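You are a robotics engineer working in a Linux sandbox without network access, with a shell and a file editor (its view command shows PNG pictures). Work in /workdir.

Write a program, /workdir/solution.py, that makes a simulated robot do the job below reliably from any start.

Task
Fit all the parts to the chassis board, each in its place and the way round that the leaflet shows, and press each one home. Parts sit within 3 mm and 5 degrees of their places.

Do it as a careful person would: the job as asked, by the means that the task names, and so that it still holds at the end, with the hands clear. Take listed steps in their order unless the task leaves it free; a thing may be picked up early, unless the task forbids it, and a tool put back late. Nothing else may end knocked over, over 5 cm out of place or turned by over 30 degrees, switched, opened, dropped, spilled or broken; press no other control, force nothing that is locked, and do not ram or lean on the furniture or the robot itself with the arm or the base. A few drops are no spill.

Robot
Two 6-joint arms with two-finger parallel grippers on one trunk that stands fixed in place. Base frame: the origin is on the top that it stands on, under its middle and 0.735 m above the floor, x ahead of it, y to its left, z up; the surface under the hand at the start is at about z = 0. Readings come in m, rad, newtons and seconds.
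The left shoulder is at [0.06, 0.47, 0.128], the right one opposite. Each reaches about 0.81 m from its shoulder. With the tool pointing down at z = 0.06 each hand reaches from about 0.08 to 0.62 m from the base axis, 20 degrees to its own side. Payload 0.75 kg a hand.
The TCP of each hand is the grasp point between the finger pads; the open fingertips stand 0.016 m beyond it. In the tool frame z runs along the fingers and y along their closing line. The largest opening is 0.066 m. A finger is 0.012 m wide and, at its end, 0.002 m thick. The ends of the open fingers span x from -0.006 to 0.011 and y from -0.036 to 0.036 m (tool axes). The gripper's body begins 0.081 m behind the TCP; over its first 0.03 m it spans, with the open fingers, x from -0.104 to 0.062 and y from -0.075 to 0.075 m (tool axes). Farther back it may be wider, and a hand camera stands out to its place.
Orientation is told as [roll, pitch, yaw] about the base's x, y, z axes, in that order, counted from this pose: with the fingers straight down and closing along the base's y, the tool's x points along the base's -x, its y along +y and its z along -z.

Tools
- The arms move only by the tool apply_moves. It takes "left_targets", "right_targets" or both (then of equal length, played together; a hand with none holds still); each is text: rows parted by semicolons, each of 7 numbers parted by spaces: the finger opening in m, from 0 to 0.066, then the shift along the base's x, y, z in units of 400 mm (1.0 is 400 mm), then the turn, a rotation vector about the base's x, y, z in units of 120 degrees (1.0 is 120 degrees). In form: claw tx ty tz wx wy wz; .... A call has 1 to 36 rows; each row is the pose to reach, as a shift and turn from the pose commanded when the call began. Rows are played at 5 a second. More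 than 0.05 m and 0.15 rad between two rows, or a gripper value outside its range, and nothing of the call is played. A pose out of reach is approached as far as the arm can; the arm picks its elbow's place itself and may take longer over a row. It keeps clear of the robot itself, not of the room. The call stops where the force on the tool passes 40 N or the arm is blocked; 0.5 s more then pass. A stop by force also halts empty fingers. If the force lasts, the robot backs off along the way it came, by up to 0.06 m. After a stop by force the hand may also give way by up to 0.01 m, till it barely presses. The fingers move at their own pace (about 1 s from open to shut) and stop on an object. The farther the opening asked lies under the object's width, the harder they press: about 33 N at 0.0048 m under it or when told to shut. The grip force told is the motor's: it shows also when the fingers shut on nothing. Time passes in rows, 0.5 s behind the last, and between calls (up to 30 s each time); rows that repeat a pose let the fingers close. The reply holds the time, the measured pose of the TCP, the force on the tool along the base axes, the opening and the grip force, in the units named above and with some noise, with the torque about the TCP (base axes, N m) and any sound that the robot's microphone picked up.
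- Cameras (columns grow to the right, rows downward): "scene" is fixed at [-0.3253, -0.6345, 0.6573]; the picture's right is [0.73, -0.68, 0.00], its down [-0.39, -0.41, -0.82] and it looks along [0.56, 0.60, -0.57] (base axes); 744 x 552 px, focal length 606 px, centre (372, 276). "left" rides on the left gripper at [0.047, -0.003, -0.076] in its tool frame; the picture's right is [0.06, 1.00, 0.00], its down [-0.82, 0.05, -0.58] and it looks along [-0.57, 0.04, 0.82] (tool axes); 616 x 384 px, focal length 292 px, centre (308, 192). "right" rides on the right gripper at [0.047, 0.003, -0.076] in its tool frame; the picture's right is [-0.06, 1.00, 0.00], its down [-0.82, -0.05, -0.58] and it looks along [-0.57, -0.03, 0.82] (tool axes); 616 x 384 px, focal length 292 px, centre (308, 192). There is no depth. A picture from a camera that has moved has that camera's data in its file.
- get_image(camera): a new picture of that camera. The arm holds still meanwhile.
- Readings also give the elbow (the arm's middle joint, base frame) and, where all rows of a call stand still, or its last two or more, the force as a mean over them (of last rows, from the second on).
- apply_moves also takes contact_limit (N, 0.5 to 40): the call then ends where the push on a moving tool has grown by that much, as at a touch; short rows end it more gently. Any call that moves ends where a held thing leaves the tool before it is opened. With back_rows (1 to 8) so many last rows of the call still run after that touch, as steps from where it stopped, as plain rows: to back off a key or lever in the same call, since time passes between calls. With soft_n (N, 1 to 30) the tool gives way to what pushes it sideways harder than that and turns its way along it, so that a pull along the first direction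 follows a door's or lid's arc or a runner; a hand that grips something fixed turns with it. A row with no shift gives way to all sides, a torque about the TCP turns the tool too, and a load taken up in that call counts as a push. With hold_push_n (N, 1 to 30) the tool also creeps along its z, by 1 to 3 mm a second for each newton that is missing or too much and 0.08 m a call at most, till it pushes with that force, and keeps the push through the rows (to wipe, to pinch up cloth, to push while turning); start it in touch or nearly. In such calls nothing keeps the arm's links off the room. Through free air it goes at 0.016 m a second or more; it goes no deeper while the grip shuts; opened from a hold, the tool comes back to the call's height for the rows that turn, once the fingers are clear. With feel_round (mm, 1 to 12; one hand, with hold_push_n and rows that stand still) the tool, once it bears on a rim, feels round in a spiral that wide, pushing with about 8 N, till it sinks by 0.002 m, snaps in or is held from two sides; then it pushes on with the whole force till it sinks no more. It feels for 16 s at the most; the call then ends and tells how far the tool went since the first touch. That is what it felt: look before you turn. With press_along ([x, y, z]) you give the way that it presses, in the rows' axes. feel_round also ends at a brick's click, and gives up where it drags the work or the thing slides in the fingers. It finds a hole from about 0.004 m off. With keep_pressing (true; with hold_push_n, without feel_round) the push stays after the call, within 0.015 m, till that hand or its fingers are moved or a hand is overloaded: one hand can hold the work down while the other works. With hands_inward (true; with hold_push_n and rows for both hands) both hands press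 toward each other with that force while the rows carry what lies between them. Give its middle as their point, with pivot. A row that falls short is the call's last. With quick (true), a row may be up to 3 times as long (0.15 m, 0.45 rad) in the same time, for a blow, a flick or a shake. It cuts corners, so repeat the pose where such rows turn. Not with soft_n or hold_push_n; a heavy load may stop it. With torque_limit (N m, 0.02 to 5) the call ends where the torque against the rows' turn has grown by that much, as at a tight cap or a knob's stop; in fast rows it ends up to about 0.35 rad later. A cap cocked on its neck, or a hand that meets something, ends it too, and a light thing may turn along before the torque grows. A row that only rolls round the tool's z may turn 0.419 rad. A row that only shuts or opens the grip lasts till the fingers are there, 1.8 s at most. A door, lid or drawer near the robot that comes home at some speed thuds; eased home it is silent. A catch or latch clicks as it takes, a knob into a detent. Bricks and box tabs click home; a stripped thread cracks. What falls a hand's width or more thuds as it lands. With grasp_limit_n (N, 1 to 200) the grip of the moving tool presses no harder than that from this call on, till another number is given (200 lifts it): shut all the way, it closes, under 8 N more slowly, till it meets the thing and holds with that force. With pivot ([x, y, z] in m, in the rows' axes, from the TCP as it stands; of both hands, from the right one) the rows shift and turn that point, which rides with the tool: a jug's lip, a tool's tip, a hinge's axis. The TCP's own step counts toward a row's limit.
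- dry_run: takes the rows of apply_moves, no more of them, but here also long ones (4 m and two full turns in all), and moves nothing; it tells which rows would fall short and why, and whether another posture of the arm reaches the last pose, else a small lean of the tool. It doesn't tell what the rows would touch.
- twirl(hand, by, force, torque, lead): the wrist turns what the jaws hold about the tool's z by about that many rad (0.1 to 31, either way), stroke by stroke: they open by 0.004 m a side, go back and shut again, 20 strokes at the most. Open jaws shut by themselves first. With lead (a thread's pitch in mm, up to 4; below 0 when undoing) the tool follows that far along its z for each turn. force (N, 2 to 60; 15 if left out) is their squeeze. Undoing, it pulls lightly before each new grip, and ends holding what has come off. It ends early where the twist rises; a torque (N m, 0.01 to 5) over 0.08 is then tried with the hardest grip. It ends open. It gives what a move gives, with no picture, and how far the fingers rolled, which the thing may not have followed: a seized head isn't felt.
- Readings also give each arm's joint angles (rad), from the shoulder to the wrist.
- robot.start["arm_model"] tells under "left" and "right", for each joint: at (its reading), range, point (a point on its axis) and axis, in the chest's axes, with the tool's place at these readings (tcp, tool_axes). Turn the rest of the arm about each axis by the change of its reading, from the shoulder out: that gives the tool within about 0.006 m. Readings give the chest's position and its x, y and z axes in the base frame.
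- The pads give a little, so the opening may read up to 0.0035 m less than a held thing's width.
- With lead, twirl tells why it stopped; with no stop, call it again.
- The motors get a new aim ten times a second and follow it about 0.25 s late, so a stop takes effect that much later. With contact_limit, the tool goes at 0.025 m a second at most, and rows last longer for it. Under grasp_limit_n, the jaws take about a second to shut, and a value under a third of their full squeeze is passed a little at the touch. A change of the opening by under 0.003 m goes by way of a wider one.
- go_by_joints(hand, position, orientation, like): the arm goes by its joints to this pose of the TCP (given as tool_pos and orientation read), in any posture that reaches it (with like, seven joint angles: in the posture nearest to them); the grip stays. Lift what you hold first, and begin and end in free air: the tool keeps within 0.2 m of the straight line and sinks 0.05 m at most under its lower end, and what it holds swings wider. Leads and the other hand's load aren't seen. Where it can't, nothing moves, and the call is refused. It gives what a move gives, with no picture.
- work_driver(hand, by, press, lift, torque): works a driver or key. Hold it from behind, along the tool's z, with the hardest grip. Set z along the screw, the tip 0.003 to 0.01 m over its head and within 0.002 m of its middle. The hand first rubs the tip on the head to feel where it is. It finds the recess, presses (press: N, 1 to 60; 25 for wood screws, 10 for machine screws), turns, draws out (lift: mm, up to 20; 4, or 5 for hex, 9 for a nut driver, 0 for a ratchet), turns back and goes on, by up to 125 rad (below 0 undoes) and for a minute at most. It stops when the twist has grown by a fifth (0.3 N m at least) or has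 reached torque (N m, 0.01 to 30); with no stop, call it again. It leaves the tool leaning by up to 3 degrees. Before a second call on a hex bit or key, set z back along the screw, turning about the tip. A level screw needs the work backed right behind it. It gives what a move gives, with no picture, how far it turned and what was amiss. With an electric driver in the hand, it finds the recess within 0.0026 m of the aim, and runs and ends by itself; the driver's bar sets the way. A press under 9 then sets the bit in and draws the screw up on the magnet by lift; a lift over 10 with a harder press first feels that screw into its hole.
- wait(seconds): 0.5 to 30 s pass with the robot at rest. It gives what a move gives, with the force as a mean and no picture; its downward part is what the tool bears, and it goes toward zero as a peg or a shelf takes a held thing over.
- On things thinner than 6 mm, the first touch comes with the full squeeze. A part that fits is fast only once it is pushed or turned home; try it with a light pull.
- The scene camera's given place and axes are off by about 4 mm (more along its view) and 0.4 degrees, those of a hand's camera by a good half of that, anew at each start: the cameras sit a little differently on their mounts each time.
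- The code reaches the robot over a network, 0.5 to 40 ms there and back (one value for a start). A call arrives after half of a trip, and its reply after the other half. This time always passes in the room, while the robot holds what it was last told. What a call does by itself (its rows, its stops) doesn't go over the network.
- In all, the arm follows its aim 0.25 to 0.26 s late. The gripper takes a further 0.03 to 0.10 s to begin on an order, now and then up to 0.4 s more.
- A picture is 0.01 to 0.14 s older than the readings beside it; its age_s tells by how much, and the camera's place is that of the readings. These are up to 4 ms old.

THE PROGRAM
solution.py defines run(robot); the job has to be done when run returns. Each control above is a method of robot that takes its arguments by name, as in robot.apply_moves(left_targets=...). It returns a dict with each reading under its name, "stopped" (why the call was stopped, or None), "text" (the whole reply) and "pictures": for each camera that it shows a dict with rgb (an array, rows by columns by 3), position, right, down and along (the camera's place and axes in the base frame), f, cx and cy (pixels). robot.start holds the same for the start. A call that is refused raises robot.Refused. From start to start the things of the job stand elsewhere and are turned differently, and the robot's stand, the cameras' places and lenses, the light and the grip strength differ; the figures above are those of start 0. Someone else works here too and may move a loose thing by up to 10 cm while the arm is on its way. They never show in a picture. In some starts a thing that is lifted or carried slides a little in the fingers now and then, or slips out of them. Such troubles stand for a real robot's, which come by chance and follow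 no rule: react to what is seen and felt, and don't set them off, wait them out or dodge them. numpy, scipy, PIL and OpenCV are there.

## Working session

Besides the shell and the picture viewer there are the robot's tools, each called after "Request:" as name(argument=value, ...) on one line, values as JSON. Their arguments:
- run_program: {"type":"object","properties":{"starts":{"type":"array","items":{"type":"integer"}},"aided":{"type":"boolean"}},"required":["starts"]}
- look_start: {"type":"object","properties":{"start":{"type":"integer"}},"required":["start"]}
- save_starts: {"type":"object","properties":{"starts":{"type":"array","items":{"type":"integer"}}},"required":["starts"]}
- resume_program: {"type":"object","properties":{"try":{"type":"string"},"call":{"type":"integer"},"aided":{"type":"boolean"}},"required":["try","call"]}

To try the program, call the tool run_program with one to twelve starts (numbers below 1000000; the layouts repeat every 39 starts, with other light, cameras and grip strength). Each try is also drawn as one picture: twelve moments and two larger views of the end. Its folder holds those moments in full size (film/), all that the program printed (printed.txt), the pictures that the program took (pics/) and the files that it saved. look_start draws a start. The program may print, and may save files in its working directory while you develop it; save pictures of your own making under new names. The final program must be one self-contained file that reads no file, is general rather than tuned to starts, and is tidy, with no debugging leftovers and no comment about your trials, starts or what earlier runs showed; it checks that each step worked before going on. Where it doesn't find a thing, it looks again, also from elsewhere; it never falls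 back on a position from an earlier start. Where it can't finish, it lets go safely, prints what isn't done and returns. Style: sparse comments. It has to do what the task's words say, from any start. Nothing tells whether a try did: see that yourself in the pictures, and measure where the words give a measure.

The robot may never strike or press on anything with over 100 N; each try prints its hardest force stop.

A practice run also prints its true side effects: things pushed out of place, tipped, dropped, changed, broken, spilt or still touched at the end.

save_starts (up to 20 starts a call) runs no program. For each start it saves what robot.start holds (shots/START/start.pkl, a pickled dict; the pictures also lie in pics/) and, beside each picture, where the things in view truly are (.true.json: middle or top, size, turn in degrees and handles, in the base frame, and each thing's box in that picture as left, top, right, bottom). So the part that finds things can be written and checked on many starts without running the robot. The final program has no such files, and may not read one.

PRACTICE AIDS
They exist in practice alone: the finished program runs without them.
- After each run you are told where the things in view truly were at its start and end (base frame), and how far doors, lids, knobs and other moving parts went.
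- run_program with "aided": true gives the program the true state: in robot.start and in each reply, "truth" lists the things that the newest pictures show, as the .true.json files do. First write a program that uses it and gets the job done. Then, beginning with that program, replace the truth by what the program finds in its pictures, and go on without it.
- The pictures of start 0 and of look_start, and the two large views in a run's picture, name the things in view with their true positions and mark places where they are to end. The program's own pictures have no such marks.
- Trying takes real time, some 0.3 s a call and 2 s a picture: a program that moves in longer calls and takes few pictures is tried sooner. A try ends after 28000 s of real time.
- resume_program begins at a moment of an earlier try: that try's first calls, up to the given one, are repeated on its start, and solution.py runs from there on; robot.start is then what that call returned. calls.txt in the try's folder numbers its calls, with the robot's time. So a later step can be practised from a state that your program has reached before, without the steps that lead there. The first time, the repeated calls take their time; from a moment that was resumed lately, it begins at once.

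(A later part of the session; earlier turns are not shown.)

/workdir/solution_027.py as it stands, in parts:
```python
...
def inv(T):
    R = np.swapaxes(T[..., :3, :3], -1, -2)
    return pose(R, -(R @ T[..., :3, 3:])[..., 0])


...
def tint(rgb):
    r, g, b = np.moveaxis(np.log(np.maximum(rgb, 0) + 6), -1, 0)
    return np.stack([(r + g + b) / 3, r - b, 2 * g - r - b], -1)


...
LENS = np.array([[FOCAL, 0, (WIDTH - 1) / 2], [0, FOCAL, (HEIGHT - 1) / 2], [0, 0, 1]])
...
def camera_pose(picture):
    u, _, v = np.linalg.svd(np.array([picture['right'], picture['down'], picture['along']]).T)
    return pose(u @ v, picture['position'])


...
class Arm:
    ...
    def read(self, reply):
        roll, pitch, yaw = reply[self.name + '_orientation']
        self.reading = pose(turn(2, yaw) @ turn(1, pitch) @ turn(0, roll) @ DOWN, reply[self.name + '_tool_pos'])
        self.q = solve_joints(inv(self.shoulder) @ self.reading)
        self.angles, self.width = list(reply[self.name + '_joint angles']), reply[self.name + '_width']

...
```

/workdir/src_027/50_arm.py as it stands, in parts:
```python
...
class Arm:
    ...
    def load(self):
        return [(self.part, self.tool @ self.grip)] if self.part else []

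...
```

Request:
run_program(starts=[124,147,117,125,128,132,136,137,138,146,150,152])

```text
start 124: the program ran to its end; ended at 3237 s after 1537 calls; force stops 0; side effects: none; picture: runs/027_start124/film.png
truly, at the start (base frame, m): chassis board middle [0.355, -0.02, 0.027], turned -90.0 degrees; green module card middle [0.462, 0.26, 0.043], turned -90.0 degrees; red module card middle [0.38, -0.23, 0.043], turned -90.0 degrees; blue module card middle [0.298, 0.33, 0.043], turned -90.0 degrees; yellow module card middle [0.462, -0.23, 0.043], turned -90.0 degrees; flyback transformer middle [0.428, 0.405, 0.028], turned -96.0 degrees; silver heat sink middle [0.499, -0.426, 0.022], turned -26.0 degrees; yellow transformer middle [0.331, -0.182, 0.03], turned 180.0 degrees; gold heat sink middle [0.176, 0.338, 0.009], turned -95.0 degrees; tuner can middle [0.521, 0.394, 0.023], turned -114.0 degrees; large blue capacitor middle [0.548, -0.265, 0.012], turned 93.0 degrees; small brown capacitor middle [0.366, 0.392, 0.014], turned 19.0 degrees; delay line middle [0.227, 0.182, 0.016], turned -13.0 degrees; long chip middle [0.387, -0.448, 0.008], turned 162.0 degrees; mains choke middle [0.297, -0.231, 0.027], turned 90.0 degrees; fuse carrier middle [0.486, 0.01, 0.022], turned 138.0 degrees
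truly, at the end (base frame, m): chassis board middle [0.355, -0.02, 0.027], turned -90.0 degrees; green module card middle [0.429, 0.076, 0.063], turned -90.0 degrees; red module card middle [0.429, 0.011, 0.064], turned -90.0 degrees; blue module card middle [0.429, -0.052, 0.064], turned -90.0 degrees; flyback transformer middle [0.376, 0.08, 0.061], turned -90.0 degrees; silver heat sink middle [0.377, 0.027, 0.054], turned -90.0 degrees; yellow transformer middle [0.377, -0.024, 0.05], turned 90.0 degrees; gold heat sink middle [0.377, -0.074, 0.054], turned -90.0 degrees; tuner can middle [0.359, -0.128, 0.06], turned -91.0 degrees; large blue capacitor middle [0.323, 0.083, 0.053], turned -90.0 degrees; small brown capacitor middle [0.323, 0.038, 0.049], turned -90.0 degrees; delay line middle [0.325, -0.01, 0.048], turned -90.0 degrees; long chip middle [0.325, -0.072, 0.045], turned -90.0 degrees; mains choke middle [0.281, 0.084, 0.046], turned -90.0 degrees; fuse carrier middle [0.281, 0.038, 0.049], turned 90.0 degrees; blue relay middle [0.281, -0.008, 0.045], turned -90.0 degrees
red card: it would not go home
blue card: it has slid in the fingers
brown capacitor: it has slid in the fingers
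long chip: no hand can get at it
mains choke: it would not go home
mains choke: it would not go home
All parts are fitted.

start 147: the program ran to its end; ended at 2648 s after 1242 calls; force stops 0; side effects: none; picture: runs/027_start147/film.png
truly, at the start (base frame, m): chassis board middle [0.355, 0.03, 0.027], turned -90.0 degrees; green module card middle [0.462, 0.31, 0.043], turned -90.0 degrees; red module card middle [0.38, -0.18, 0.043], turned -90.0 degrees; blue module card middle [0.298, 0.38, 0.043], turned -90.0 degrees; yellow module card middle [0.462, -0.18, 0.043], turned -90.0 degrees; flyback transformer middle [0.466, 0.452, 0.022], turned 13.0 degrees; silver heat sink middle [0.491, -0.064, 0.02], turned -171.0 degrees; yellow transformer middle [0.342, -0.394, 0.017], turned -61.0 degrees; gold heat sink middle [0.539, 0.316, 0.01], turned 73.0 degrees; tuner can middle [0.285, 0.466, 0.023], turned -99.0 degrees; large blue capacitor middle [0.192, -0.218, 0.022], turned -138.0 degrees; small brown capacitor middle [0.349, 0.444, 0.014], turned 172.0 degrees; delay line middle [0.57, 0.278, 0.005], turned -176.0 degrees; long chip middle [0.298, -0.18, 0.025], turned -90.0 degrees; mains choke middle [0.187, -0.331, 0.008], turned -87.0 degrees; fuse carrier middle [0.54, 0.387, 0.011], turned -54.0 degrees
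truly, at the end (base frame, m): chassis board middle [0.355, 0.03, 0.027], turned -90.0 degrees; green module card middle [0.429, 0.126, 0.063], turned -90.0 degrees; red module card middle [0.429, 0.062, 0.063], turned -90.0 degrees; blue module card middle [0.429, -0.002, 0.063], turned -90.0 degrees; yellow module card middle [0.429, -0.065, 0.065], turned -90.0 degrees; flyback transformer middle [0.376, 0.13, 0.062], turned -90.0 degrees; silver heat sink middle [0.377, 0.076, 0.054], turned -90.0 degrees; yellow transformer middle [0.377, 0.026, 0.05], turned -90.0 degrees; gold heat sink middle [0.377, -0.024, 0.054], turned -90.0 degrees; tuner can middle [0.359, -0.078, 0.06], turned -90.0 degrees; large blue capacitor middle [0.323, 0.132, 0.054], turned -90.0 degrees; small brown capacitor middle [0.323, 0.089, 0.049], turned -90.0 degrees; delay line middle [0.325, 0.039, 0.049], turned 90.0 degrees; long chip middle [0.326, -0.022, 0.045], turned -90.0 degrees; mains choke middle [0.281, 0.134, 0.046], turned -90.0 degrees; fuse carrier middle [0.281, 0.087, 0.049], turned 90.0 degrees
yellow card: it would not go home
All parts are fitted.

start 117: the program ran to its end; ended at 3388 s after 1593 calls; force stops 0; side effects: none; picture: runs/027_start117/film.png
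truly, at the start (base frame, m): chassis board middle [0.302, -0.021, 0.027], turned -91.0 degrees; green module card middle [0.412, 0.258, 0.043], turned -91.0 degrees; red module card middle [0.325, -0.231, 0.043], turned -91.0 degrees; blue module card middle [0.249, 0.33, 0.043], turned -91.0 degrees; yellow module card middle [0.407, -0.232, 0.043], turned -91.0 degrees; flyback transformer middle [0.41, 0.421, 0.018], turned 111.0 degrees; silver heat sink middle [0.413, -0.429, 0.017], turned 39.0 degrees; yellow transformer middle [0.331, -0.45, 0.018], turned -67.0 degrees; gold heat sink middle [0.452, 0.14, 0.022], turned 156.0 degrees; tuner can middle [0.508, 0.329, 0.008], turned 158.0 degrees; large blue capacitor middle [0.111, -0.31, 0.013], turned 76.0 degrees; small brown capacitor middle [0.202, 0.404, 0.01], turned -44.0 degrees; delay line middle [0.185, 0.319, 0.016], turned -86.0 degrees; long chip middle [0.2, -0.451, 0.007], turned 74.0 degrees; mains choke middle [0.26, -0.457, 0.008], turned 134.0 degrees; fuse carrier middle [0.259, 0.379, 0.022], turned 159.0 degrees
truly, at the end (base frame, m): chassis board middle [0.303, -0.021, 0.027], turned -91.0 degrees; green module card middle [0.378, 0.075, 0.063], turned -90.0 degrees; red module card middle [0.377, 0.011, 0.063], turned -91.0 degrees; blue module card middle [0.376, -0.054, 0.064], turned -90.0 degrees; yellow module card middle [0.376, -0.118, 0.063], turned -91.0 degrees; flyback transformer middle [0.324, 0.079, 0.062], turned -91.0 degrees; silver heat sink middle [0.325, 0.025, 0.054], turned -91.0 degrees; yellow transformer middle [0.325, -0.026, 0.051], turned -91.0 degrees; gold heat sink middle [0.324, -0.075, 0.054], turned -91.0 degrees; tuner can middle [0.305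, -0.129, 0.061], turned -91.0 degrees; large blue capacitor middle [0.272, 0.083, 0.053], turned -91.0 degrees; small brown capacitor middle [0.271, 0.037, 0.048], turned -91.0 degrees; delay line middle [0.273, -0.01, 0.048], turned 89.0 degrees; long chip middle [0.273, -0.072, 0.046], turned -91.0 degrees; mains choke middle [0.23, 0.084, 0.046], turned -91.0 degrees; fuse carrier middle [0.229, 0.038, 0.049], turned -91.0 degrees
flyback transformer: it would not go home
flyback transformer: it would not go home
flyback transformer: it would not go home
flyback transformer: it would not go home
flyback transformer: it would not go home
flyback transformer: it would not go home
brown capacitor: it has slid in the fingers
long chip: it has slid in the fingers
relay: it would not go home
All parts are fitted.

start 125: the program ran to its end; ended at 3312 s after 1569 calls; force stops 0; side effects: none; picture: runs/027_start125/film.png
truly, at the start (base frame, m): chassis board middle [0.355, 0.08, 0.027], turned -90.0 degrees; green module card middle [0.462, 0.36, 0.043], turned -90.0 degrees; red module card middle [0.38, -0.13, 0.043], turned -90.0 degrees; blue module card middle [0.298, 0.43, 0.043], turned -90.0 degrees; yellow module card middle [0.462, -0.13, 0.043], turned -90.0 degrees; flyback transformer middle [0.325, 0.537, 0.018], turned 122.0 degrees; silver heat sink middle [0.491, -0.02, 0.02], turned 94.0 degrees; gold heat sink middle [0.354, 0.496, 0.014], turned -82.0 degrees; tuner can middle [0.501, 0.128, 0.034], turned -4.0 degrees; large blue capacitor middle [0.476, -0.36, 0.013], turned 164.0 degrees; small brown capacitor middle [0.233, 0.332, 0.021], turned -88.0 degrees; delay line middle [0.242, 0.399, 0.02], turned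 -115.0 degrees; long chip middle [0.298, -0.13, 0.025], turned -90.0 degrees; mains choke middle [0.171, -0.282, 0.012], turned 15.0 degrees; fuse carrier middle [0.507, 0.182, 0.022], turned -7.0 degrees; blue relay middle [0.565, -0.215, 0.008], turned -120.0 degrees
truly, at the end (base frame, m): chassis board middle [0.355, 0.08, 0.027], turned -90.0 degrees; green module card middle [0.429, 0.176, 0.063], turned -90.0 degrees; red module card middle [0.429, 0.112, 0.063], turned -90.0 degrees; blue module card middle [0.429, 0.048, 0.063], turned -90.0 degrees; yellow module card middle [0.429, -0.016, 0.063], turned -90.0 degrees; flyback transformer middle [0.376, 0.18, 0.062], turned -90.0 degrees; silver heat sink middle [0.377, 0.125, 0.054], turned -90.0 degrees; yellow transformer middle [0.377, 0.076, 0.05], turned 90.0 degrees; gold heat sink middle [0.377, 0.025, 0.055], turned -90.0 degrees; tuner can middle [0.359, -0.028, 0.06], turned -90.0 degrees; large blue capacitor middle [0.323, 0.185, 0.054], turned -90.0 degrees; small brown capacitor middle [0.323, 0.138, 0.048], turned -90.0 degrees; delay line middle [0.325, 0.089, 0.048], turned -90.0 degrees; long chip middle [0.325, 0.028, 0.045], turned -91.0 degrees; mains choke middle [0.281, 0.184, 0.046], turned -90.0 degrees; fuse carrier middle [0.281, 0.137, 0.049], turned 90.0 degrees
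red card: it is no longer where it was
yellow card: it has slid in the fingers
gold heat sink: the fingers did not get hold of it
gold heat sink: it slipped out of the fingers
tuner: it has slid in the fingers
tuner: it has slid in the fingers
long chip: it has slid in the fingers
thermistor: it has slid in the fingers
All parts are fitted.

start 128: the program ran to its end; ended at 4726 s after 2061 calls; force stops 0; side effects: none; picture: runs/027_start128/film.png
truly, at the start (base frame, m): chassis board middle [0.355, 0.03, 0.027], turned -90.0 degrees; green module card middle [0.462, 0.31, 0.043], turned -90.0 degrees; red module card middle [0.38, -0.18, 0.043], turned -90.0 degrees; blue module card middle [0.298, 0.38, 0.043], turned -90.0 degrees; yellow module card middle [0.462, -0.18, 0.043], turned -90.0 degrees; flyback transformer middle [0.553, 0.288, 0.018], turned -4.0 degrees; silver heat sink middle [0.56, -0.378, 0.009], turned -108.0 degrees; yellow transformer middle [0.455, -0.39, 0.014], turned 25.0 degrees; gold heat sink middle [0.267, 0.185, 0.029], turned 0.0 degrees; tuner can middle [0.374, 0.47, 0.023], turned 154.0 degrees; large blue capacitor middle [0.481, -0.439, 0.013], turned -16.0 degrees; delay line middle [0.392, 0.189, 0.02], turned 0.0 degrees; long chip middle [0.268, -0.402, 0.008], turned -121.0 degrees; mains choke middle [0.524, -0.045, 0.015], turned 90.0 degrees; fuse carrier middle [0.221, 0.333, 0.022], turned -112.0 degrees; blue relay middle [0.348, -0.132, 0.025], turned 132.0 degrees
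truly, at the end (base frame, m): chassis board middle [0.355, 0.03, 0.027], turned -90.0 degrees; green module card middle [0.429, 0.126, 0.063], turned -90.0 degrees; red module card middle [0.429, 0.061, 0.064], turned -90.0 degrees; blue module card middle [0.429, -0.002, 0.063], turned -90.0 degrees; yellow module card middle [0.429, -0.066, 0.063], turned -90.0 degrees; flyback transformer middle [0.376, 0.131, 0.062], turned -90.0 degrees; silver heat sink middle [0.377, 0.076, 0.054], turned -90.0 degrees; yellow transformer middle [0.377, 0.026, 0.05], turned 90.0 degrees; gold heat sink middle [0.377, -0.024, 0.054], turned -90.0 degrees; tuner can middle [0.359, -0.078, 0.06], turned -91.0 degrees; large blue capacitor middle [0.323, 0.134, 0.053], turned -90.0 degrees; delay line middle [0.325, 0.04, 0.048], turned 90.0 degrees; long chip middle [0.325, -0.022, 0.045], turned -90.0 degrees; mains choke middle [0.281, 0.133, 0.046], turned 90.0 degrees; fuse carrier middle [0.281, 0.088, 0.05], turned 90.0 degrees; blue relay middle [0.281, 0.042, 0.045], turned 90.0 degrees
flyback transformer: the fingers did not get hold of it
brown capacitor: it is nowhere to be seen
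brown capacitor: it is nowhere to be seen
thermistor: the fingers did not get hold of it
thermistor: the fingers did not get hold of it
brown capacitor: it is nowhere to be seen
Not fitted: brown capacitor

start 132: the program ran to its end; ended at 3054 s after 1430 calls; force stops 0; side effects: none; picture: runs/027_start132/film.png
truly, at the start (base frame, m): chassis board middle [0.339, 0.045, 0.027], turned 89.0 degrees; green module card middle [0.462, 0.31, 0.043], turned -90.0 degrees; red module card middle [0.38, -0.18, 0.043], turned -90.0 degrees; blue module card middle [0.298, 0.38, 0.043], turned -90.0 degrees; yellow module card middle [0.462, -0.18, 0.043], turned -90.0 degrees; flyback transformer middle [0.58, 0.278, 0.018], turned 33.0 degrees; silver heat sink middle [0.305, -0.381, 0.014], turned -177.0 degrees; yellow transformer middle [0.199, -0.291, 0.017], turned -49.0 degrees; gold heat sink middle [0.538, 0.385, 0.014], turned -157.0 degrees; tuner can middle [0.458, 0.24, 0.04], turned -90.0 degrees; large blue capacitor middle [0.51, -0.213, 0.031], turned 93.0 degrees; small brown capacitor middle [0.322, 0.469, 0.01], turned -131.0 degrees; delay line middle [0.518, 0.466, 0.005], turned 77.0 degrees; long chip middle [0.233, -0.174, 0.018], turned 117.0 degrees; mains choke middle [0.531, -0.302, 0.009], turned 90.0 degrees; fuse carrier middle [0.221, 0.397, 0.022], turned -94.0 degrees
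truly, at the end (base frame, m): chassis board middle [0.339, 0.045, 0.027], turned 89.0 degrees; green module card middle [0.263, -0.05, 0.063], turned 89.0 degrees; red module card middle [0.265, 0.014, 0.063], turned 89.0 degrees; blue module card middle [0.266, 0.078, 0.064], turned 89.0 degrees; yellow module card middle [0.267, 0.142, 0.063], turned 88.0 degrees; flyback transformer middle [0.317, -0.054, 0.062], turned 89.0 degrees; silver heat sink middle [0.317, -0.001, 0.055], turned 89.0 degrees; yellow transformer middle [0.317, 0.049, 0.05], turned 89.0 degrees; gold heat sink middle [0.319, 0.099, 0.054], turned 89.0 degrees; tuner can middle [0.338, 0.153, 0.06], turned 89.0 degrees; large blue capacitor middle [0.369, -0.06, 0.053], turned 89.0 degrees; small brown capacitor middle [0.37, -0.013, 0.048], turned 89.0 degrees; delay line middle [0.369, 0.035, 0.048], turned 89.0 degrees; long chip middle [0.37, 0.096, 0.045], turned 89.0 degrees; mains choke middle [0.411, -0.06, 0.046], turned -91.0 degrees; fuse carrier middle [0.412, -0.015, 0.049], turned 89.0 degrees
green card: it has slid in the fingers
blue capacitor: it would not go home
brown capacitor: the fingers did not get hold of it
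delay line: it has slid in the fingers
long chip: it has slid in the fingers
relay: the fingers did not get hold of it
thermistor: the fingers did not get hold of it
thermistor: the fingers did not get hold of it
thermistor: the fingers did not get hold of it
thermistor: the fingers did not get hold of it
All parts are fitted.

start 136: the program ran to its end; ended at 3189 s after 1503 calls; force stops 0; side effects: none; picture: runs/027_start136/film.png
truly, at the start (base frame, m): chassis board middle [0.381, 0.042, 0.027], turned -91.0 degrees; green module card middle [0.462, 0.31, 0.043], turned -90.0 degrees; red module card middle [0.38, -0.18, 0.043], turned -90.0 degrees; blue module card middle [0.298, 0.38, 0.043], turned -90.0 degrees; yellow module card middle [0.462, -0.18, 0.043], turned -90.0 degrees; flyback transformer middle [0.524, 0.511, 0.018], turned 170.0 degrees; silver heat sink middle [0.439, -0.421, 0.009], turned 24.0 degrees; yellow transformer middle [0.562, -0.21, 0.019], turned -1.0 degrees; gold heat sink middle [0.24, 0.097, 0.02], turned 58.0 degrees; tuner can middle [0.551, 0.298, 0.023], turned -13.0 degrees; large blue capacitor middle [0.265, -0.422, 0.013], turned -35.0 degrees; small brown capacitor middle [0.191, 0.319, 0.01], turned -90.0 degrees; delay line middle [0.32, 0.464, 0.005], turned 129.0 degrees; long chip middle [0.512, -0.38, 0.015], turned 85.0 degrees; mains choke middle [0.541, -0.338, 0.008], turned 142.0 degrees; fuse carrier middle [0.251, 0.164, 0.022], turned 108.0 degrees
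truly, at the end (base frame, m): chassis board middle [0.382, 0.042, 0.027], turned -91.0 degrees; green module card middle [0.457, 0.137, 0.063], turned -90.0 degrees; red module card middle [0.456, 0.073, 0.063], turned -91.0 degrees; blue module card middle [0.455, 0.009, 0.064], turned -91.0 degrees; yellow module card middle [0.454, -0.055, 0.064], turned -90.0 degrees; flyback transformer middle [0.403, 0.142, 0.061], turned -91.0 degrees; silver heat sink middle [0.404, 0.088, 0.054], turned -91.0 degrees; yellow transformer middle [0.404, 0.038, 0.05], turned 89.0 degrees; gold heat sink middle [0.403, -0.012, 0.054], turned -91.0 degrees; tuner can middle [0.384, -0.066, 0.06], turned -90.0 degrees; large blue capacitor middle [0.351, 0.147, 0.053], turned -91.0 degrees; small brown capacitor middle [0.35, 0.1, 0.048], turned -91.0 degrees; delay line middle [0.352, 0.053, 0.048], turned -91.0 degrees; long chip middle [0.351, -0.01, 0.045], turned -91.0 degrees; mains choke middle [0.309, 0.147, 0.046], turned -91.0 degrees; fuse carrier middle [0.308, 0.101, 0.05], turned -91.0 degrees
gold heat sink: the fingers did not get hold of it
brown capacitor: it has slid in the fingers
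brown capacitor: it would not go home
brown capacitor: it has slid in the fingers
brown capacitor: it has slid in the fingers
brown capacitor: it has slid in the fingers
All parts are fitted.

start 137: the program ran to its end; ended at 2872 s after 1369 calls; force stops 0; side effects: none; picture: runs/027_start137/film.png
truly, at the start (base frame, m): chassis board middle [0.355, 0.03, 0.027], turned -90.0 degrees; green module card middle [0.462, 0.31, 0.043], turned -90.0 degrees; red module card middle [0.38, -0.18, 0.043], turned -90.0 degrees; blue module card middle [0.298, 0.38, 0.043], turned -90.0 degrees; yellow module card middle [0.462, -0.18, 0.043], turned -90.0 degrees; flyback transformer middle [0.563, 0.484, 0.018], turned 122.0 degrees; silver heat sink middle [0.516, -0.351, 0.021], turned -86.0 degrees; yellow transformer middle [0.166, -0.186, 0.014], turned -108.0 degrees; gold heat sink middle [0.532, 0.3, 0.015], turned 93.0 degrees; tuner can middle [0.239, 0.3, 0.037], turned 93.0 degrees; small brown capacitor middle [0.17, 0.256, 0.01], turned -25.0 degrees; delay line middle [0.437, 0.462, 0.005], turned 88.0 degrees; long chip middle [0.236, -0.312, 0.018], turned -84.0 degrees; mains choke middle [0.311, -0.397, 0.008], turned -38.0 degrees; blue relay middle [0.34, -0.382, 0.01], turned -62.0 degrees; white thermistor middle [0.376, -0.39, 0.007], turned 157.0 degrees
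truly, at the end (base frame, m): chassis board middle [0.355, 0.03, 0.027], turned -90.0 degrees; green module card middle [0.429, 0.126, 0.063], turned -90.0 degrees; red module card middle [0.429, 0.061, 0.065], turned -90.0 degrees; blue module card middle [0.429, -0.002, 0.063], turned -89.0 degrees; yellow module card middle [0.429, -0.066, 0.063], turned -89.0 degrees; flyback transformer middle [0.376, 0.13, 0.061], turned -90.0 degrees; silver heat sink middle [0.377, 0.076, 0.055], turned -90.0 degrees; yellow transformer middle [0.377, 0.026, 0.05], turned 90.0 degrees; gold heat sink middle [0.377, -0.024, 0.055], turned -90.0 degrees; tuner can middle [0.358, -0.078, 0.061], turned -90.0 degrees; large blue capacitor middle [0.323, 0.134, 0.053], turned -90.0 degrees; small brown capacitor middle [0.323, 0.087, 0.049], turned -90.0 degrees; delay line middle [0.325, 0.039, 0.049], turned -90.0 degrees; long chip middle [0.325, -0.022, 0.046], turned -90.0 degrees; mains choke middle [0.281, 0.134, 0.046], turned 90.0 degrees; fuse carrier middle [0.281, 0.088, 0.049], turned 90.0 degrees
flyback transformer: it has slid in the fingers
brown capacitor: it has slid in the fingers
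thermistor: the fingers did not get hold of it
thermistor: it has slid in the fingers
All parts are fitted.

start 138: the program ran to its end; ended at 3060 s after 1476 calls; force stops 8, the hardest at 48 N; side effects: none; picture: runs/027_start138/film.png
truly, at the start (base frame, m): chassis board middle [0.305, -0.12, 0.027], turned -90.0 degrees; green module card middle [0.412, 0.16, 0.043], turned -90.0 degrees; red module card middle [0.33, -0.33, 0.043], turned -90.0 degrees; yellow module card middle [0.412, -0.33, 0.043], turned -90.0 degrees; flyback transformer middle [0.558, 0.234, 0.018], turned 114.0 degrees; silver heat sink middle [0.365, -0.569, 0.009], turned -112.0 degrees; yellow transformer middle [0.446, -0.258, 0.03], turned -43.0 degrees; gold heat sink middle [0.354, 0.319, 0.009], turned -31.0 degrees; tuner can middle [0.408, 0.09, 0.04], turned -90.0 degrees; large blue capacitor middle [0.22, -0.554, 0.013], turned -19.0 degrees; small brown capacitor middle [0.186, 0.145, 0.021], turned 91.0 degrees; delay line middle [0.148, 0.229, 0.005], turned -37.0 degrees; long chip middle [0.181, -0.378, 0.018], turned -55.0 degrees; mains choke middle [0.444, -0.562, 0.008], turned 88.0 degrees; fuse carrier middle [0.385, 0.301, 0.006], turned 178.0 degrees; blue relay middle [0.515, -0.362, 0.008], turned 140.0 degrees
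truly, at the end (base frame, m): chassis board middle [0.305, -0.12, 0.027], turned -90.0 degrees; green module card middle [0.379, -0.023, 0.064], turned -89.0 degrees; red module card middle [0.379, -0.088, 0.063], turned -90.0 degrees; blue module card middle [0.379, -0.152, 0.063], turned -90.0 degrees; yellow module card middle [0.379, -0.216, 0.063], turned -90.0 degrees; flyback transformer middle [0.326, -0.02, 0.061], turned -90.0 degrees; silver heat sink middle [0.327, -0.074, 0.054], turned -90.0 degrees; yellow transformer middle [0.327, -0.124, 0.05], turned -90.0 degrees; gold heat sink middle [0.327, -0.174, 0.054], turned -90.0 degrees; tuner can middle [0.309, -0.228, 0.06], turned -90.0 degrees; large blue capacitor middle [0.273, -0.016, 0.053], turned -90.0 degrees; small brown capacitor middle [0.273, -0.062, 0.048], turned -90.0 degrees; delay line middle [0.275, -0.11, 0.048], turned 90.0 degrees; long chip middle [0.275, -0.172, 0.045], turned -90.0 degrees; mains choke middle [0.231, -0.016, 0.046], turned -90.0 degrees; fuse carrier middle [0.231, -0.062, 0.049], turned 90.0 degrees
short chip: the fingers did not get hold of it
short chip: the fingers did not get hold of it
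short chip: the fingers did not get hold of it
short chip: the fingers did not get hold of it
short chip: the fingers did not get hold of it
short chip: the fingers did not get hold of it
short chip: the fingers did not get hold of it
short chip: the fingers did not get hold of it
All parts are fitted.

start 146: the program ran to its end; ended at 2852 s after 1332 calls; force stops 0; side effects: none; picture: runs/027_start146/film.png
truly, at the start (base frame, m): chassis board middle [0.355, 0.03, 0.027], turned -90.0 degrees; green module card middle [0.462, 0.31, 0.043], turned -90.0 degrees; red module card middle [0.38, -0.18, 0.043], turned -90.0 degrees; blue module card middle [0.298, 0.38, 0.043], turned -90.0 degrees; yellow module card middle [0.462, -0.18, 0.043], turned -90.0 degrees; flyback transformer middle [0.19, 0.28, 0.017], turned 102.0 degrees; silver heat sink middle [0.575, -0.215, 0.009], turned -45.0 degrees; yellow transformer middle [0.276, -0.412, 0.014], turned -131.0 degrees; gold heat sink middle [0.239, 0.438, 0.016], turned 175.0 degrees; tuner can middle [0.551, 0.4, 0.023], turned -176.0 degrees; large blue capacitor middle [0.528, -0.035, 0.021], turned 29.0 degrees; small brown capacitor middle [0.536, 0.318, 0.014], turned 64.0 degrees; delay line middle [0.493, 0.139, 0.016], turned -131.0 degrees; long chip middle [0.462, -0.415, 0.007], turned 27.0 degrees; mains choke middle [0.536, -0.334, 0.011], turned -47.0 degrees; fuse carrier middle [0.301, 0.47, 0.011], turned -30.0 degrees
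truly, at the end (base frame, m): chassis board middle [0.356, 0.03, 0.027], turned -90.0 degrees; green module card middle [0.43, 0.126, 0.063], turned -90.0 degrees; red module card middle [0.43, 0.061, 0.064], turned -90.0 degrees; blue module card middle [0.429, -0.002, 0.064], turned -90.0 degrees; yellow module card middle [0.43, -0.066, 0.063], turned -90.0 degrees; flyback transformer middle [0.376, 0.13, 0.062], turned -90.0 degrees; silver heat sink middle [0.377, 0.075, 0.055], turned -90.0 degrees; yellow transformer middle [0.378, 0.026, 0.05], turned -90.0 degrees; gold heat sink middle [0.377, -0.024, 0.054], turned -90.0 degrees; tuner can middle [0.359, -0.078, 0.06], turned -90.0 degrees; large blue capacitor middle [0.324, 0.134, 0.053], turned -90.0 degrees; small brown capacitor middle [0.324, 0.088, 0.048], turned -90.0 degrees; delay line middle [0.326, 0.04, 0.048], turned -90.0 degrees; long chip middle [0.326, -0.022, 0.045], turned -90.0 degrees; mains choke middle [0.282, 0.134, 0.046], turned 90.0 degrees; fuse carrier middle [0.282, 0.088, 0.049], turned 90.0 degrees
yellow card: it would not go home
yellow transformer: it is no longer where it was
thermistor: the fingers did not get hold of it
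All parts are fitted.

start 150: the program ran to its end; ended at 2955 s after 1359 calls; force stops 0; side effects: none; picture: runs/027_start150/film.png
truly, at the start (base frame, m): chassis board middle [0.305, -0.02, 0.027], turned -90.0 degrees; green module card middle [0.412, 0.26, 0.043], turned -90.0 degrees; red module card middle [0.33, -0.23, 0.043], turned -90.0 degrees; blue module card middle [0.248, 0.33, 0.043], turned -90.0 degrees; yellow module card middle [0.412, -0.23, 0.043], turned -90.0 degrees; flyback transformer middle [0.324, 0.406, 0.018], turned 70.0 degrees; silver heat sink middle [0.195, -0.382, 0.022], turned -27.0 degrees; yellow transformer middle [0.24, -0.467, 0.014], turned -1.0 degrees; gold heat sink middle [0.423, 0.429, 0.009], turned 13.0 degrees; tuner can middle [0.485, 0.297, 0.023], turned 178.0 degrees; large blue capacitor middle [0.415, -0.469, 0.013], turned 64.0 degrees; small brown capacitor middle [0.249, 0.41, 0.01], turned 64.0 degrees; delay line middle [0.191, 0.156, 0.016], turned -61.0 degrees; long chip middle [0.248, -0.23, 0.025], turned -90.0 degrees; mains choke middle [0.375, -0.467, 0.008], turned 30.0 degrees; fuse carrier middle [0.465, 0.23, 0.022], turned 118.0 degrees
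truly, at the end (base frame, m): chassis board middle [0.305, -0.02, 0.027], turned -90.0 degrees; green module card middle [0.379, 0.076, 0.064], turned -91.0 degrees; red module card middle [0.379, 0.011, 0.064], turned -91.0 degrees; blue module card middle [0.379, -0.051, 0.064], turned -89.0 degrees; yellow module card middle [0.379, -0.116, 0.063], turned -90.0 degrees; flyback transformer middle [0.326, 0.08, 0.062], turned -90.0 degrees; silver heat sink middle [0.327, 0.026, 0.054], turned -90.0 degrees; yellow transformer middle [0.327, -0.024, 0.05], turned 90.0 degrees; gold heat sink middle [0.327, -0.074, 0.055], turned -90.0 degrees; tuner can middle [0.308, -0.128, 0.06], turned -90.0 degrees; large blue capacitor middle [0.273, 0.084, 0.053], turned -90.0 degrees; small brown capacitor middle [0.273, 0.038, 0.048], turned -90.0 degrees; delay line middle [0.275, -0.011, 0.049], turned 90.0 degrees; long chip middle [0.275, -0.072, 0.045], turned -90.0 degrees; mains choke middle [0.231, 0.083, 0.046], turned 90.0 degrees; fuse carrier middle [0.231, 0.038, 0.049], turned -90.0 degrees
blue card: it has slid in the fingers
delay line: it has slid in the fingers
All parts are fitted.

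start 152: the program ran to its end; ended at 3814 s after 1752 calls; force stops 0; side effects: none; picture: runs/027_start152/film.png
truly, at the start (base frame, m): chassis board middle [0.355, -0.02, 0.027], turned -90.0 degrees; green module card middle [0.462, 0.26, 0.043], turned -90.0 degrees; red module card middle [0.38, -0.23, 0.043], turned -90.0 degrees; blue module card middle [0.298, 0.33, 0.043], turned -90.0 degrees; yellow module card middle [0.462, -0.23, 0.043], turned -90.0 degrees; flyback transformer middle [0.588, 0.276, 0.02], turned -4.0 degrees; silver heat sink middle [0.526, -0.376, 0.018], turned 75.0 degrees; yellow transformer middle [0.501, -0.171, 0.03], turned -107.0 degrees; gold heat sink middle [0.443, 0.417, 0.009], turned -80.0 degrees; tuner can middle [0.332, 0.43, 0.008], turned -40.0 degrees; large blue capacitor middle [0.377, -0.438, 0.012], turned -177.0 degrees; small brown capacitor middle [0.543, 0.21, 0.01], turned -13.0 degrees; delay line middle [0.408, 0.426, 0.009], turned 84.0 degrees; long chip middle [0.454, -0.446, 0.007], turned -21.0 degrees; mains choke middle [0.202, -0.184, 0.008], turned 94.0 degrees; fuse carrier middle [0.519, 0.375, 0.022], turned -123.0 degrees
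truly, at the end (base frame, m): chassis board middle [0.356, -0.02, 0.027], turned -90.0 degrees; green module card middle [0.43, 0.076, 0.063], turned -90.0 degrees; red module card middle [0.43, 0.012, 0.064], turned -89.0 degrees; blue module card middle [0.43, -0.052, 0.063], turned -90.0 degrees; yellow module card middle [0.43, -0.115, 0.063], turned -90.0 degrees; flyback transformer middle [0.376, 0.08, 0.062], turned -90.0 degrees; silver heat sink middle [0.377, 0.027, 0.054], turned -90.0 degrees; yellow transformer middle [0.378, -0.023, 0.05], turned -90.0 degrees; gold heat sink middle [0.377, -0.073, 0.054], turned -90.0 degrees; tuner can middle [0.359, -0.128, 0.06], turned -90.0 degrees; large blue capacitor middle [0.324, 0.084, 0.053], turned -90.0 degrees; small brown capacitor middle [0.324, 0.039, 0.048], turned -90.0 degrees; delay line middle [0.326, -0.009, 0.048], turned -90.0 degrees; long chip middle [0.326, -0.071, 0.045], turned -90.0 degrees; mains choke middle [0.282, 0.084, 0.046], turned 90.0 degrees; fuse carrier middle [0.282, 0.038, 0.049], turned -90.0 degrees
flyback transformer: it would not go home
flyback transformer: it would not go home
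flyback transformer: it would not go home
flyback transformer: it would not go home
flyback transformer: it would not go home
flyback transformer: it would not go home
flyback transformer: it would not go home
flyback transformer: it would not go home
flyback transformer: it would not go home
flyback transformer: it would not go home
All parts are fitted.
```

```bash
cd /workdir; ls runs/027_start128 runs/027_start128/film; head -5 runs/027_start128/calls.txt | cut -c1-250; grep -c snap runs/027_*/calls.txt; grep -n -i 'stop' runs/027_start138/calls.txt | cut -c1-200 | head; python3 - <<'E'
import json,glob
for f in glob.glob('/workdir/shots/11/pics/*.true.json'):
    d=json.load(open(f)); print(f,[x for x in (d if isinstance(d,list) else d.get('things',d)) if 'brown' in str(x)])
E
```

```text
runs/027_start128:
calls.txt
film
film.png
pics
printed.txt
solution.py

runs/027_start128/film:
00_0s.png
01_83s.png
02_194s.png
03_487s.png
04_865s.png
05_1187s.png
06_1622s.png
07_2243s.png
08_2911s.png
09_3581s.png
10_4184s.png
11_4726s.png
1 0.8 s go_by_joints
2 4.8 s apply_moves
3 5.6 s go_by_joints
4 7.1 s apply_moves
5 7.2 s get_image
runs/027_start117/calls.txt:0
runs/027_start124/calls.txt:0
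runs/027_start125/calls.txt:0
runs/027_start128/calls.txt:0
runs/027_start132/calls.txt:0
runs/027_start136/calls.txt:0
runs/027_start137/calls.txt:0
runs/027_start138/calls.txt:0
runs/027_start146/calls.txt:0
runs/027_start147/calls.txt:0
runs/027_start150/calls.txt:0
runs/027_start152/calls.txt:0
/workdir/shots/11/pics/000_scene.true.json []
/workdir/shots/11/pics/000_right.true.json []
/workdir/shots/11/pics/000_left.true.json []
```

View /workdir/runs/027_start128/film.png

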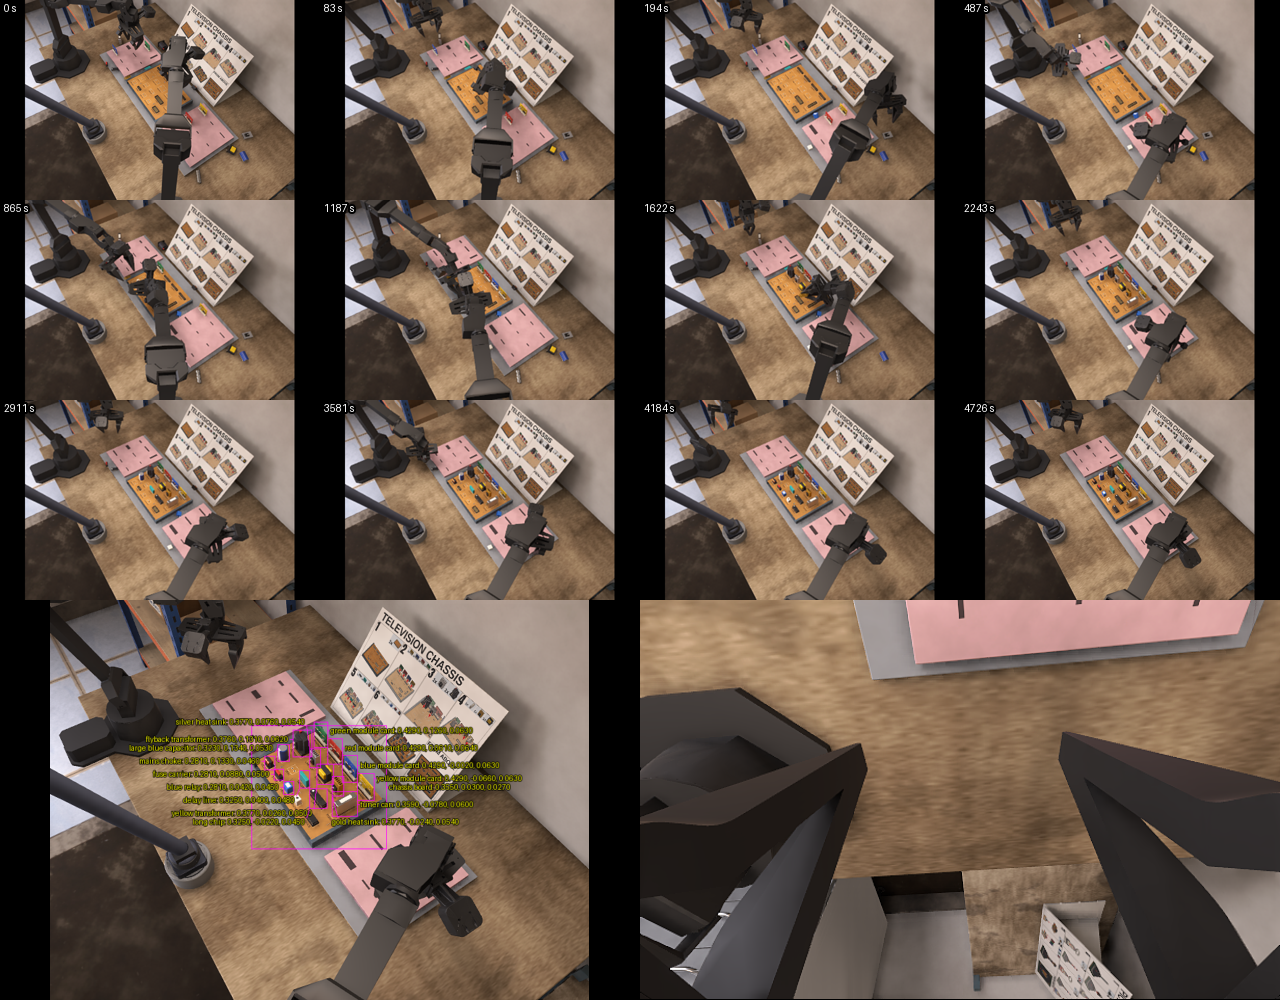

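```bash
cd /workdir && cat > dev/v27.py <<'E'
# measures every part against the board in the last four pictures of a try
import sys,glob,json
exec(open('/workdir/solution_027.py').read())
np.set_printoptions(precision=1,suppress=True)
tiles=[]
for s in (124,147,117,125,128,132,136,137,138,146,150,152):
    F=sorted(glob.glob(f'runs/027_start{s}/pics/*.png'),key=lambda f:int(f.split('/')[-1].split('_')[0]))
    print(s,len(F),F[-1],sum(1 for l in open(f'runs/027_start{s}/calls.txt') if 'get_image' in l))
E
python3 dev/v27.py; cat runs/027_start128/pics/$(ls runs/027_start128/pics | grep json | tail -1)
```

```text
124 443 runs/027_start124/pics/1610_right.png 440
147 358 runs/027_start147/pics/1312_right.png 355
117 434 runs/027_start117/pics/1669_right.png 431
125 464 runs/027_start125/pics/1643_left.png 461
128 687 runs/027_start128/pics/2142_right.png 684
132 410 runs/027_start132/pics/1502_left.png 407
136 430 runs/027_start136/pics/1576_right.png 427
137 398 runs/027_start137/pics/1441_right.png 395
138 416 runs/027_start138/pics/1548_right.png 413
146 388 runs/027_start146/pics/1402_right.png 385
150 400 runs/027_start150/pics/1431_right.png 397
152 494 runs/027_start152/pics/1827_right.png 491
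{"position": [0.1935, -0.0419, 0.2079], "right": [0.6188, 0.7639, 0.1826], "down": [0.7507, -0.6436, 0.1488], "along": [0.2313, 0.0451, -0.9719], "f": 291.5, "cx": 308.0, "cy": 192.0, "age_s": 0.027}
```

Request:
look_start(start=128)

```text
t: 0.0
left_tool_pos: [0.3091, 0.1719, 0.2665]
left_orientation: [0.018, 0.014, -0.005]
left_ft_force: [0.1, -0.6, 0.1]
left_moment: [-0.01, 0.03, 0.01]
left_width: 0.066
left_gripper_force: 0.0
left_joint angles: [0.874, 0.126, 0.0, 1.285, 0.0, 1.754, 0.869]
left_elbow: [0.1218, 0.3961, 0.4179]
right_tool_pos: [0.3382, -0.0967, 0.247]
right_orientation: [-0.017, 0.014, 0.007]
right_ft_force: [-0.3, 0.3, 0.2]
right_moment: [-0.03, 0.02, 0.0]
right_width: 0.066
right_gripper_force: 0.1
right_joint angles: [0.93, 0.428, 0.0, 0.904, 0.002, 1.833, 0.922]
right_elbow: [0.167, -0.3271, 0.3761]
chest position: [-0.0001, -0.0001, 0.128]
chest axes: [[1.0, -0.0002, 0.0], [0.0002, 1.0, 0.0], [0.0, 0.0, 1.0]]
pictures: runs/028_start128/pics/000_scene.png, runs/028_start128/pics/000_right.png, runs/028_start128/pics/000_left.png
```

```bash
cd /workdir && cat > dev/v27.py <<'E'
import sys,glob,json
exec(open('/workdir/solution_027.py').read())
F=sorted(glob.glob(f'runs/027_start128/pics/*.png'),key=lambda f:int(f.split('/')[-1].split('_')[0]))[-110:]
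R=[]
for f in F:
    im=cv2.imread(f); t=tint(cv2.GaussianBlur(np.float32(im[...,::-1]),(0,0),1))
    m=(t[...,1]>.75)&(t[...,2]<-.03)&(t[...,2]>-.4)&(t[...,0]>3.2); m=cv2.erode(np.uint8(m),np.ones((5,5)))
    j=json.load(open(f[:-3]+'json')); n,l,st,c=cv2.connectedComponentsWithStats(m)
    if n>1:
        k=1+st[1:,4].argmax(); C=camera_pose(j); r=C[:3,:3]@np.linalg.inv(LENS)@(*c[k],1); p=C[:3,3]-r*(C[2,3]-.015)/r[2]
        R.append((st[k,4],f,p.round(3),c[k]))
R.sort(key=lambda r:-r[0]); T=[]
for r in R[:14]: print(r)
for r in R[:6]:
    im=cv2.imread(r[1]); cv2.circle(im,tuple(map(int,r[3])),30,(0,255,0),1); T.append(im)
cv2.imwrite('tmp/m.png',np.vstack([np.hstack(T[:3]),np.hstack(T[3:])]))
E
python3 dev/v27.py
```

```text
(np.int32(1195), 'runs/027_start128/pics/2045_left.png', array([0.449, 0.671, 0.015]), array([322.28870293,  19.08117155]))
(np.int32(1185), 'runs/027_start128/pics/1970_left.png', array([0.565, 0.22 , 0.015]), array([495.98227848,  66.15527426]))
(np.int32(654), 'runs/027_start128/pics/2090_left.png', array([0.57 , 0.22 , 0.015]), array([347.76605505,  26.71865443]))
(np.int32(546), 'runs/027_start128/pics/2088_left.png', array([2.028, 7.114, 0.015]), array([167.15018315, 308.12820513]))
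(np.int32(522), 'runs/027_start128/pics/2071_left.png', array([0.571, 0.227, 0.015]), array([257.55363985,  22.66475096]))
(np.int32(518), 'runs/027_start128/pics/2064_left.png', array([0.191, 0.701, 0.015]), array([562.95366795, 307.83590734]))
(np.int32(447), 'runs/027_start128/pics/1889_left.png', array([0.569, 0.218, 0.015]), array([396.72706935, 264.39821029]))
(np.int32(440), 'runs/027_start128/pics/2043_left.png', array([0.575, 0.236, 0.015]), array([504.15227273,  68.80454545]))
(np.int32(346), 'runs/027_start128/pics/1979_left.png', array([0.574, 0.217, 0.015]), array([370.77745665,  77.17052023]))
(np.int32(259), 'runs/027_start128/pics/2094_left.png', array([0.561, 0.206, 0.015]), array([251.54440154, 142.12355212]))
(np.int32(116), 'runs/027_start128/pics/1975_left.png', array([0.569, 0.189, 0.015]), array([239.82758621, 194.40517241]))
(np.int32(100), 'runs/027_start128/pics/1973_left.png', array([0.569, 0.233, 0.015]), array([121.27,  53.31]))
(np.int32(66), 'runs/027_start128/pics/1932_left.png', array([0.577, 0.225, 0.015]), array([353.24242424,  45.3030303 ]))
(np.int32(41), 'runs/027_start128/pics/2081_left.png', array([0.876, 2.274, 0.015]), array([180.56097561, 382.34146341]))
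```

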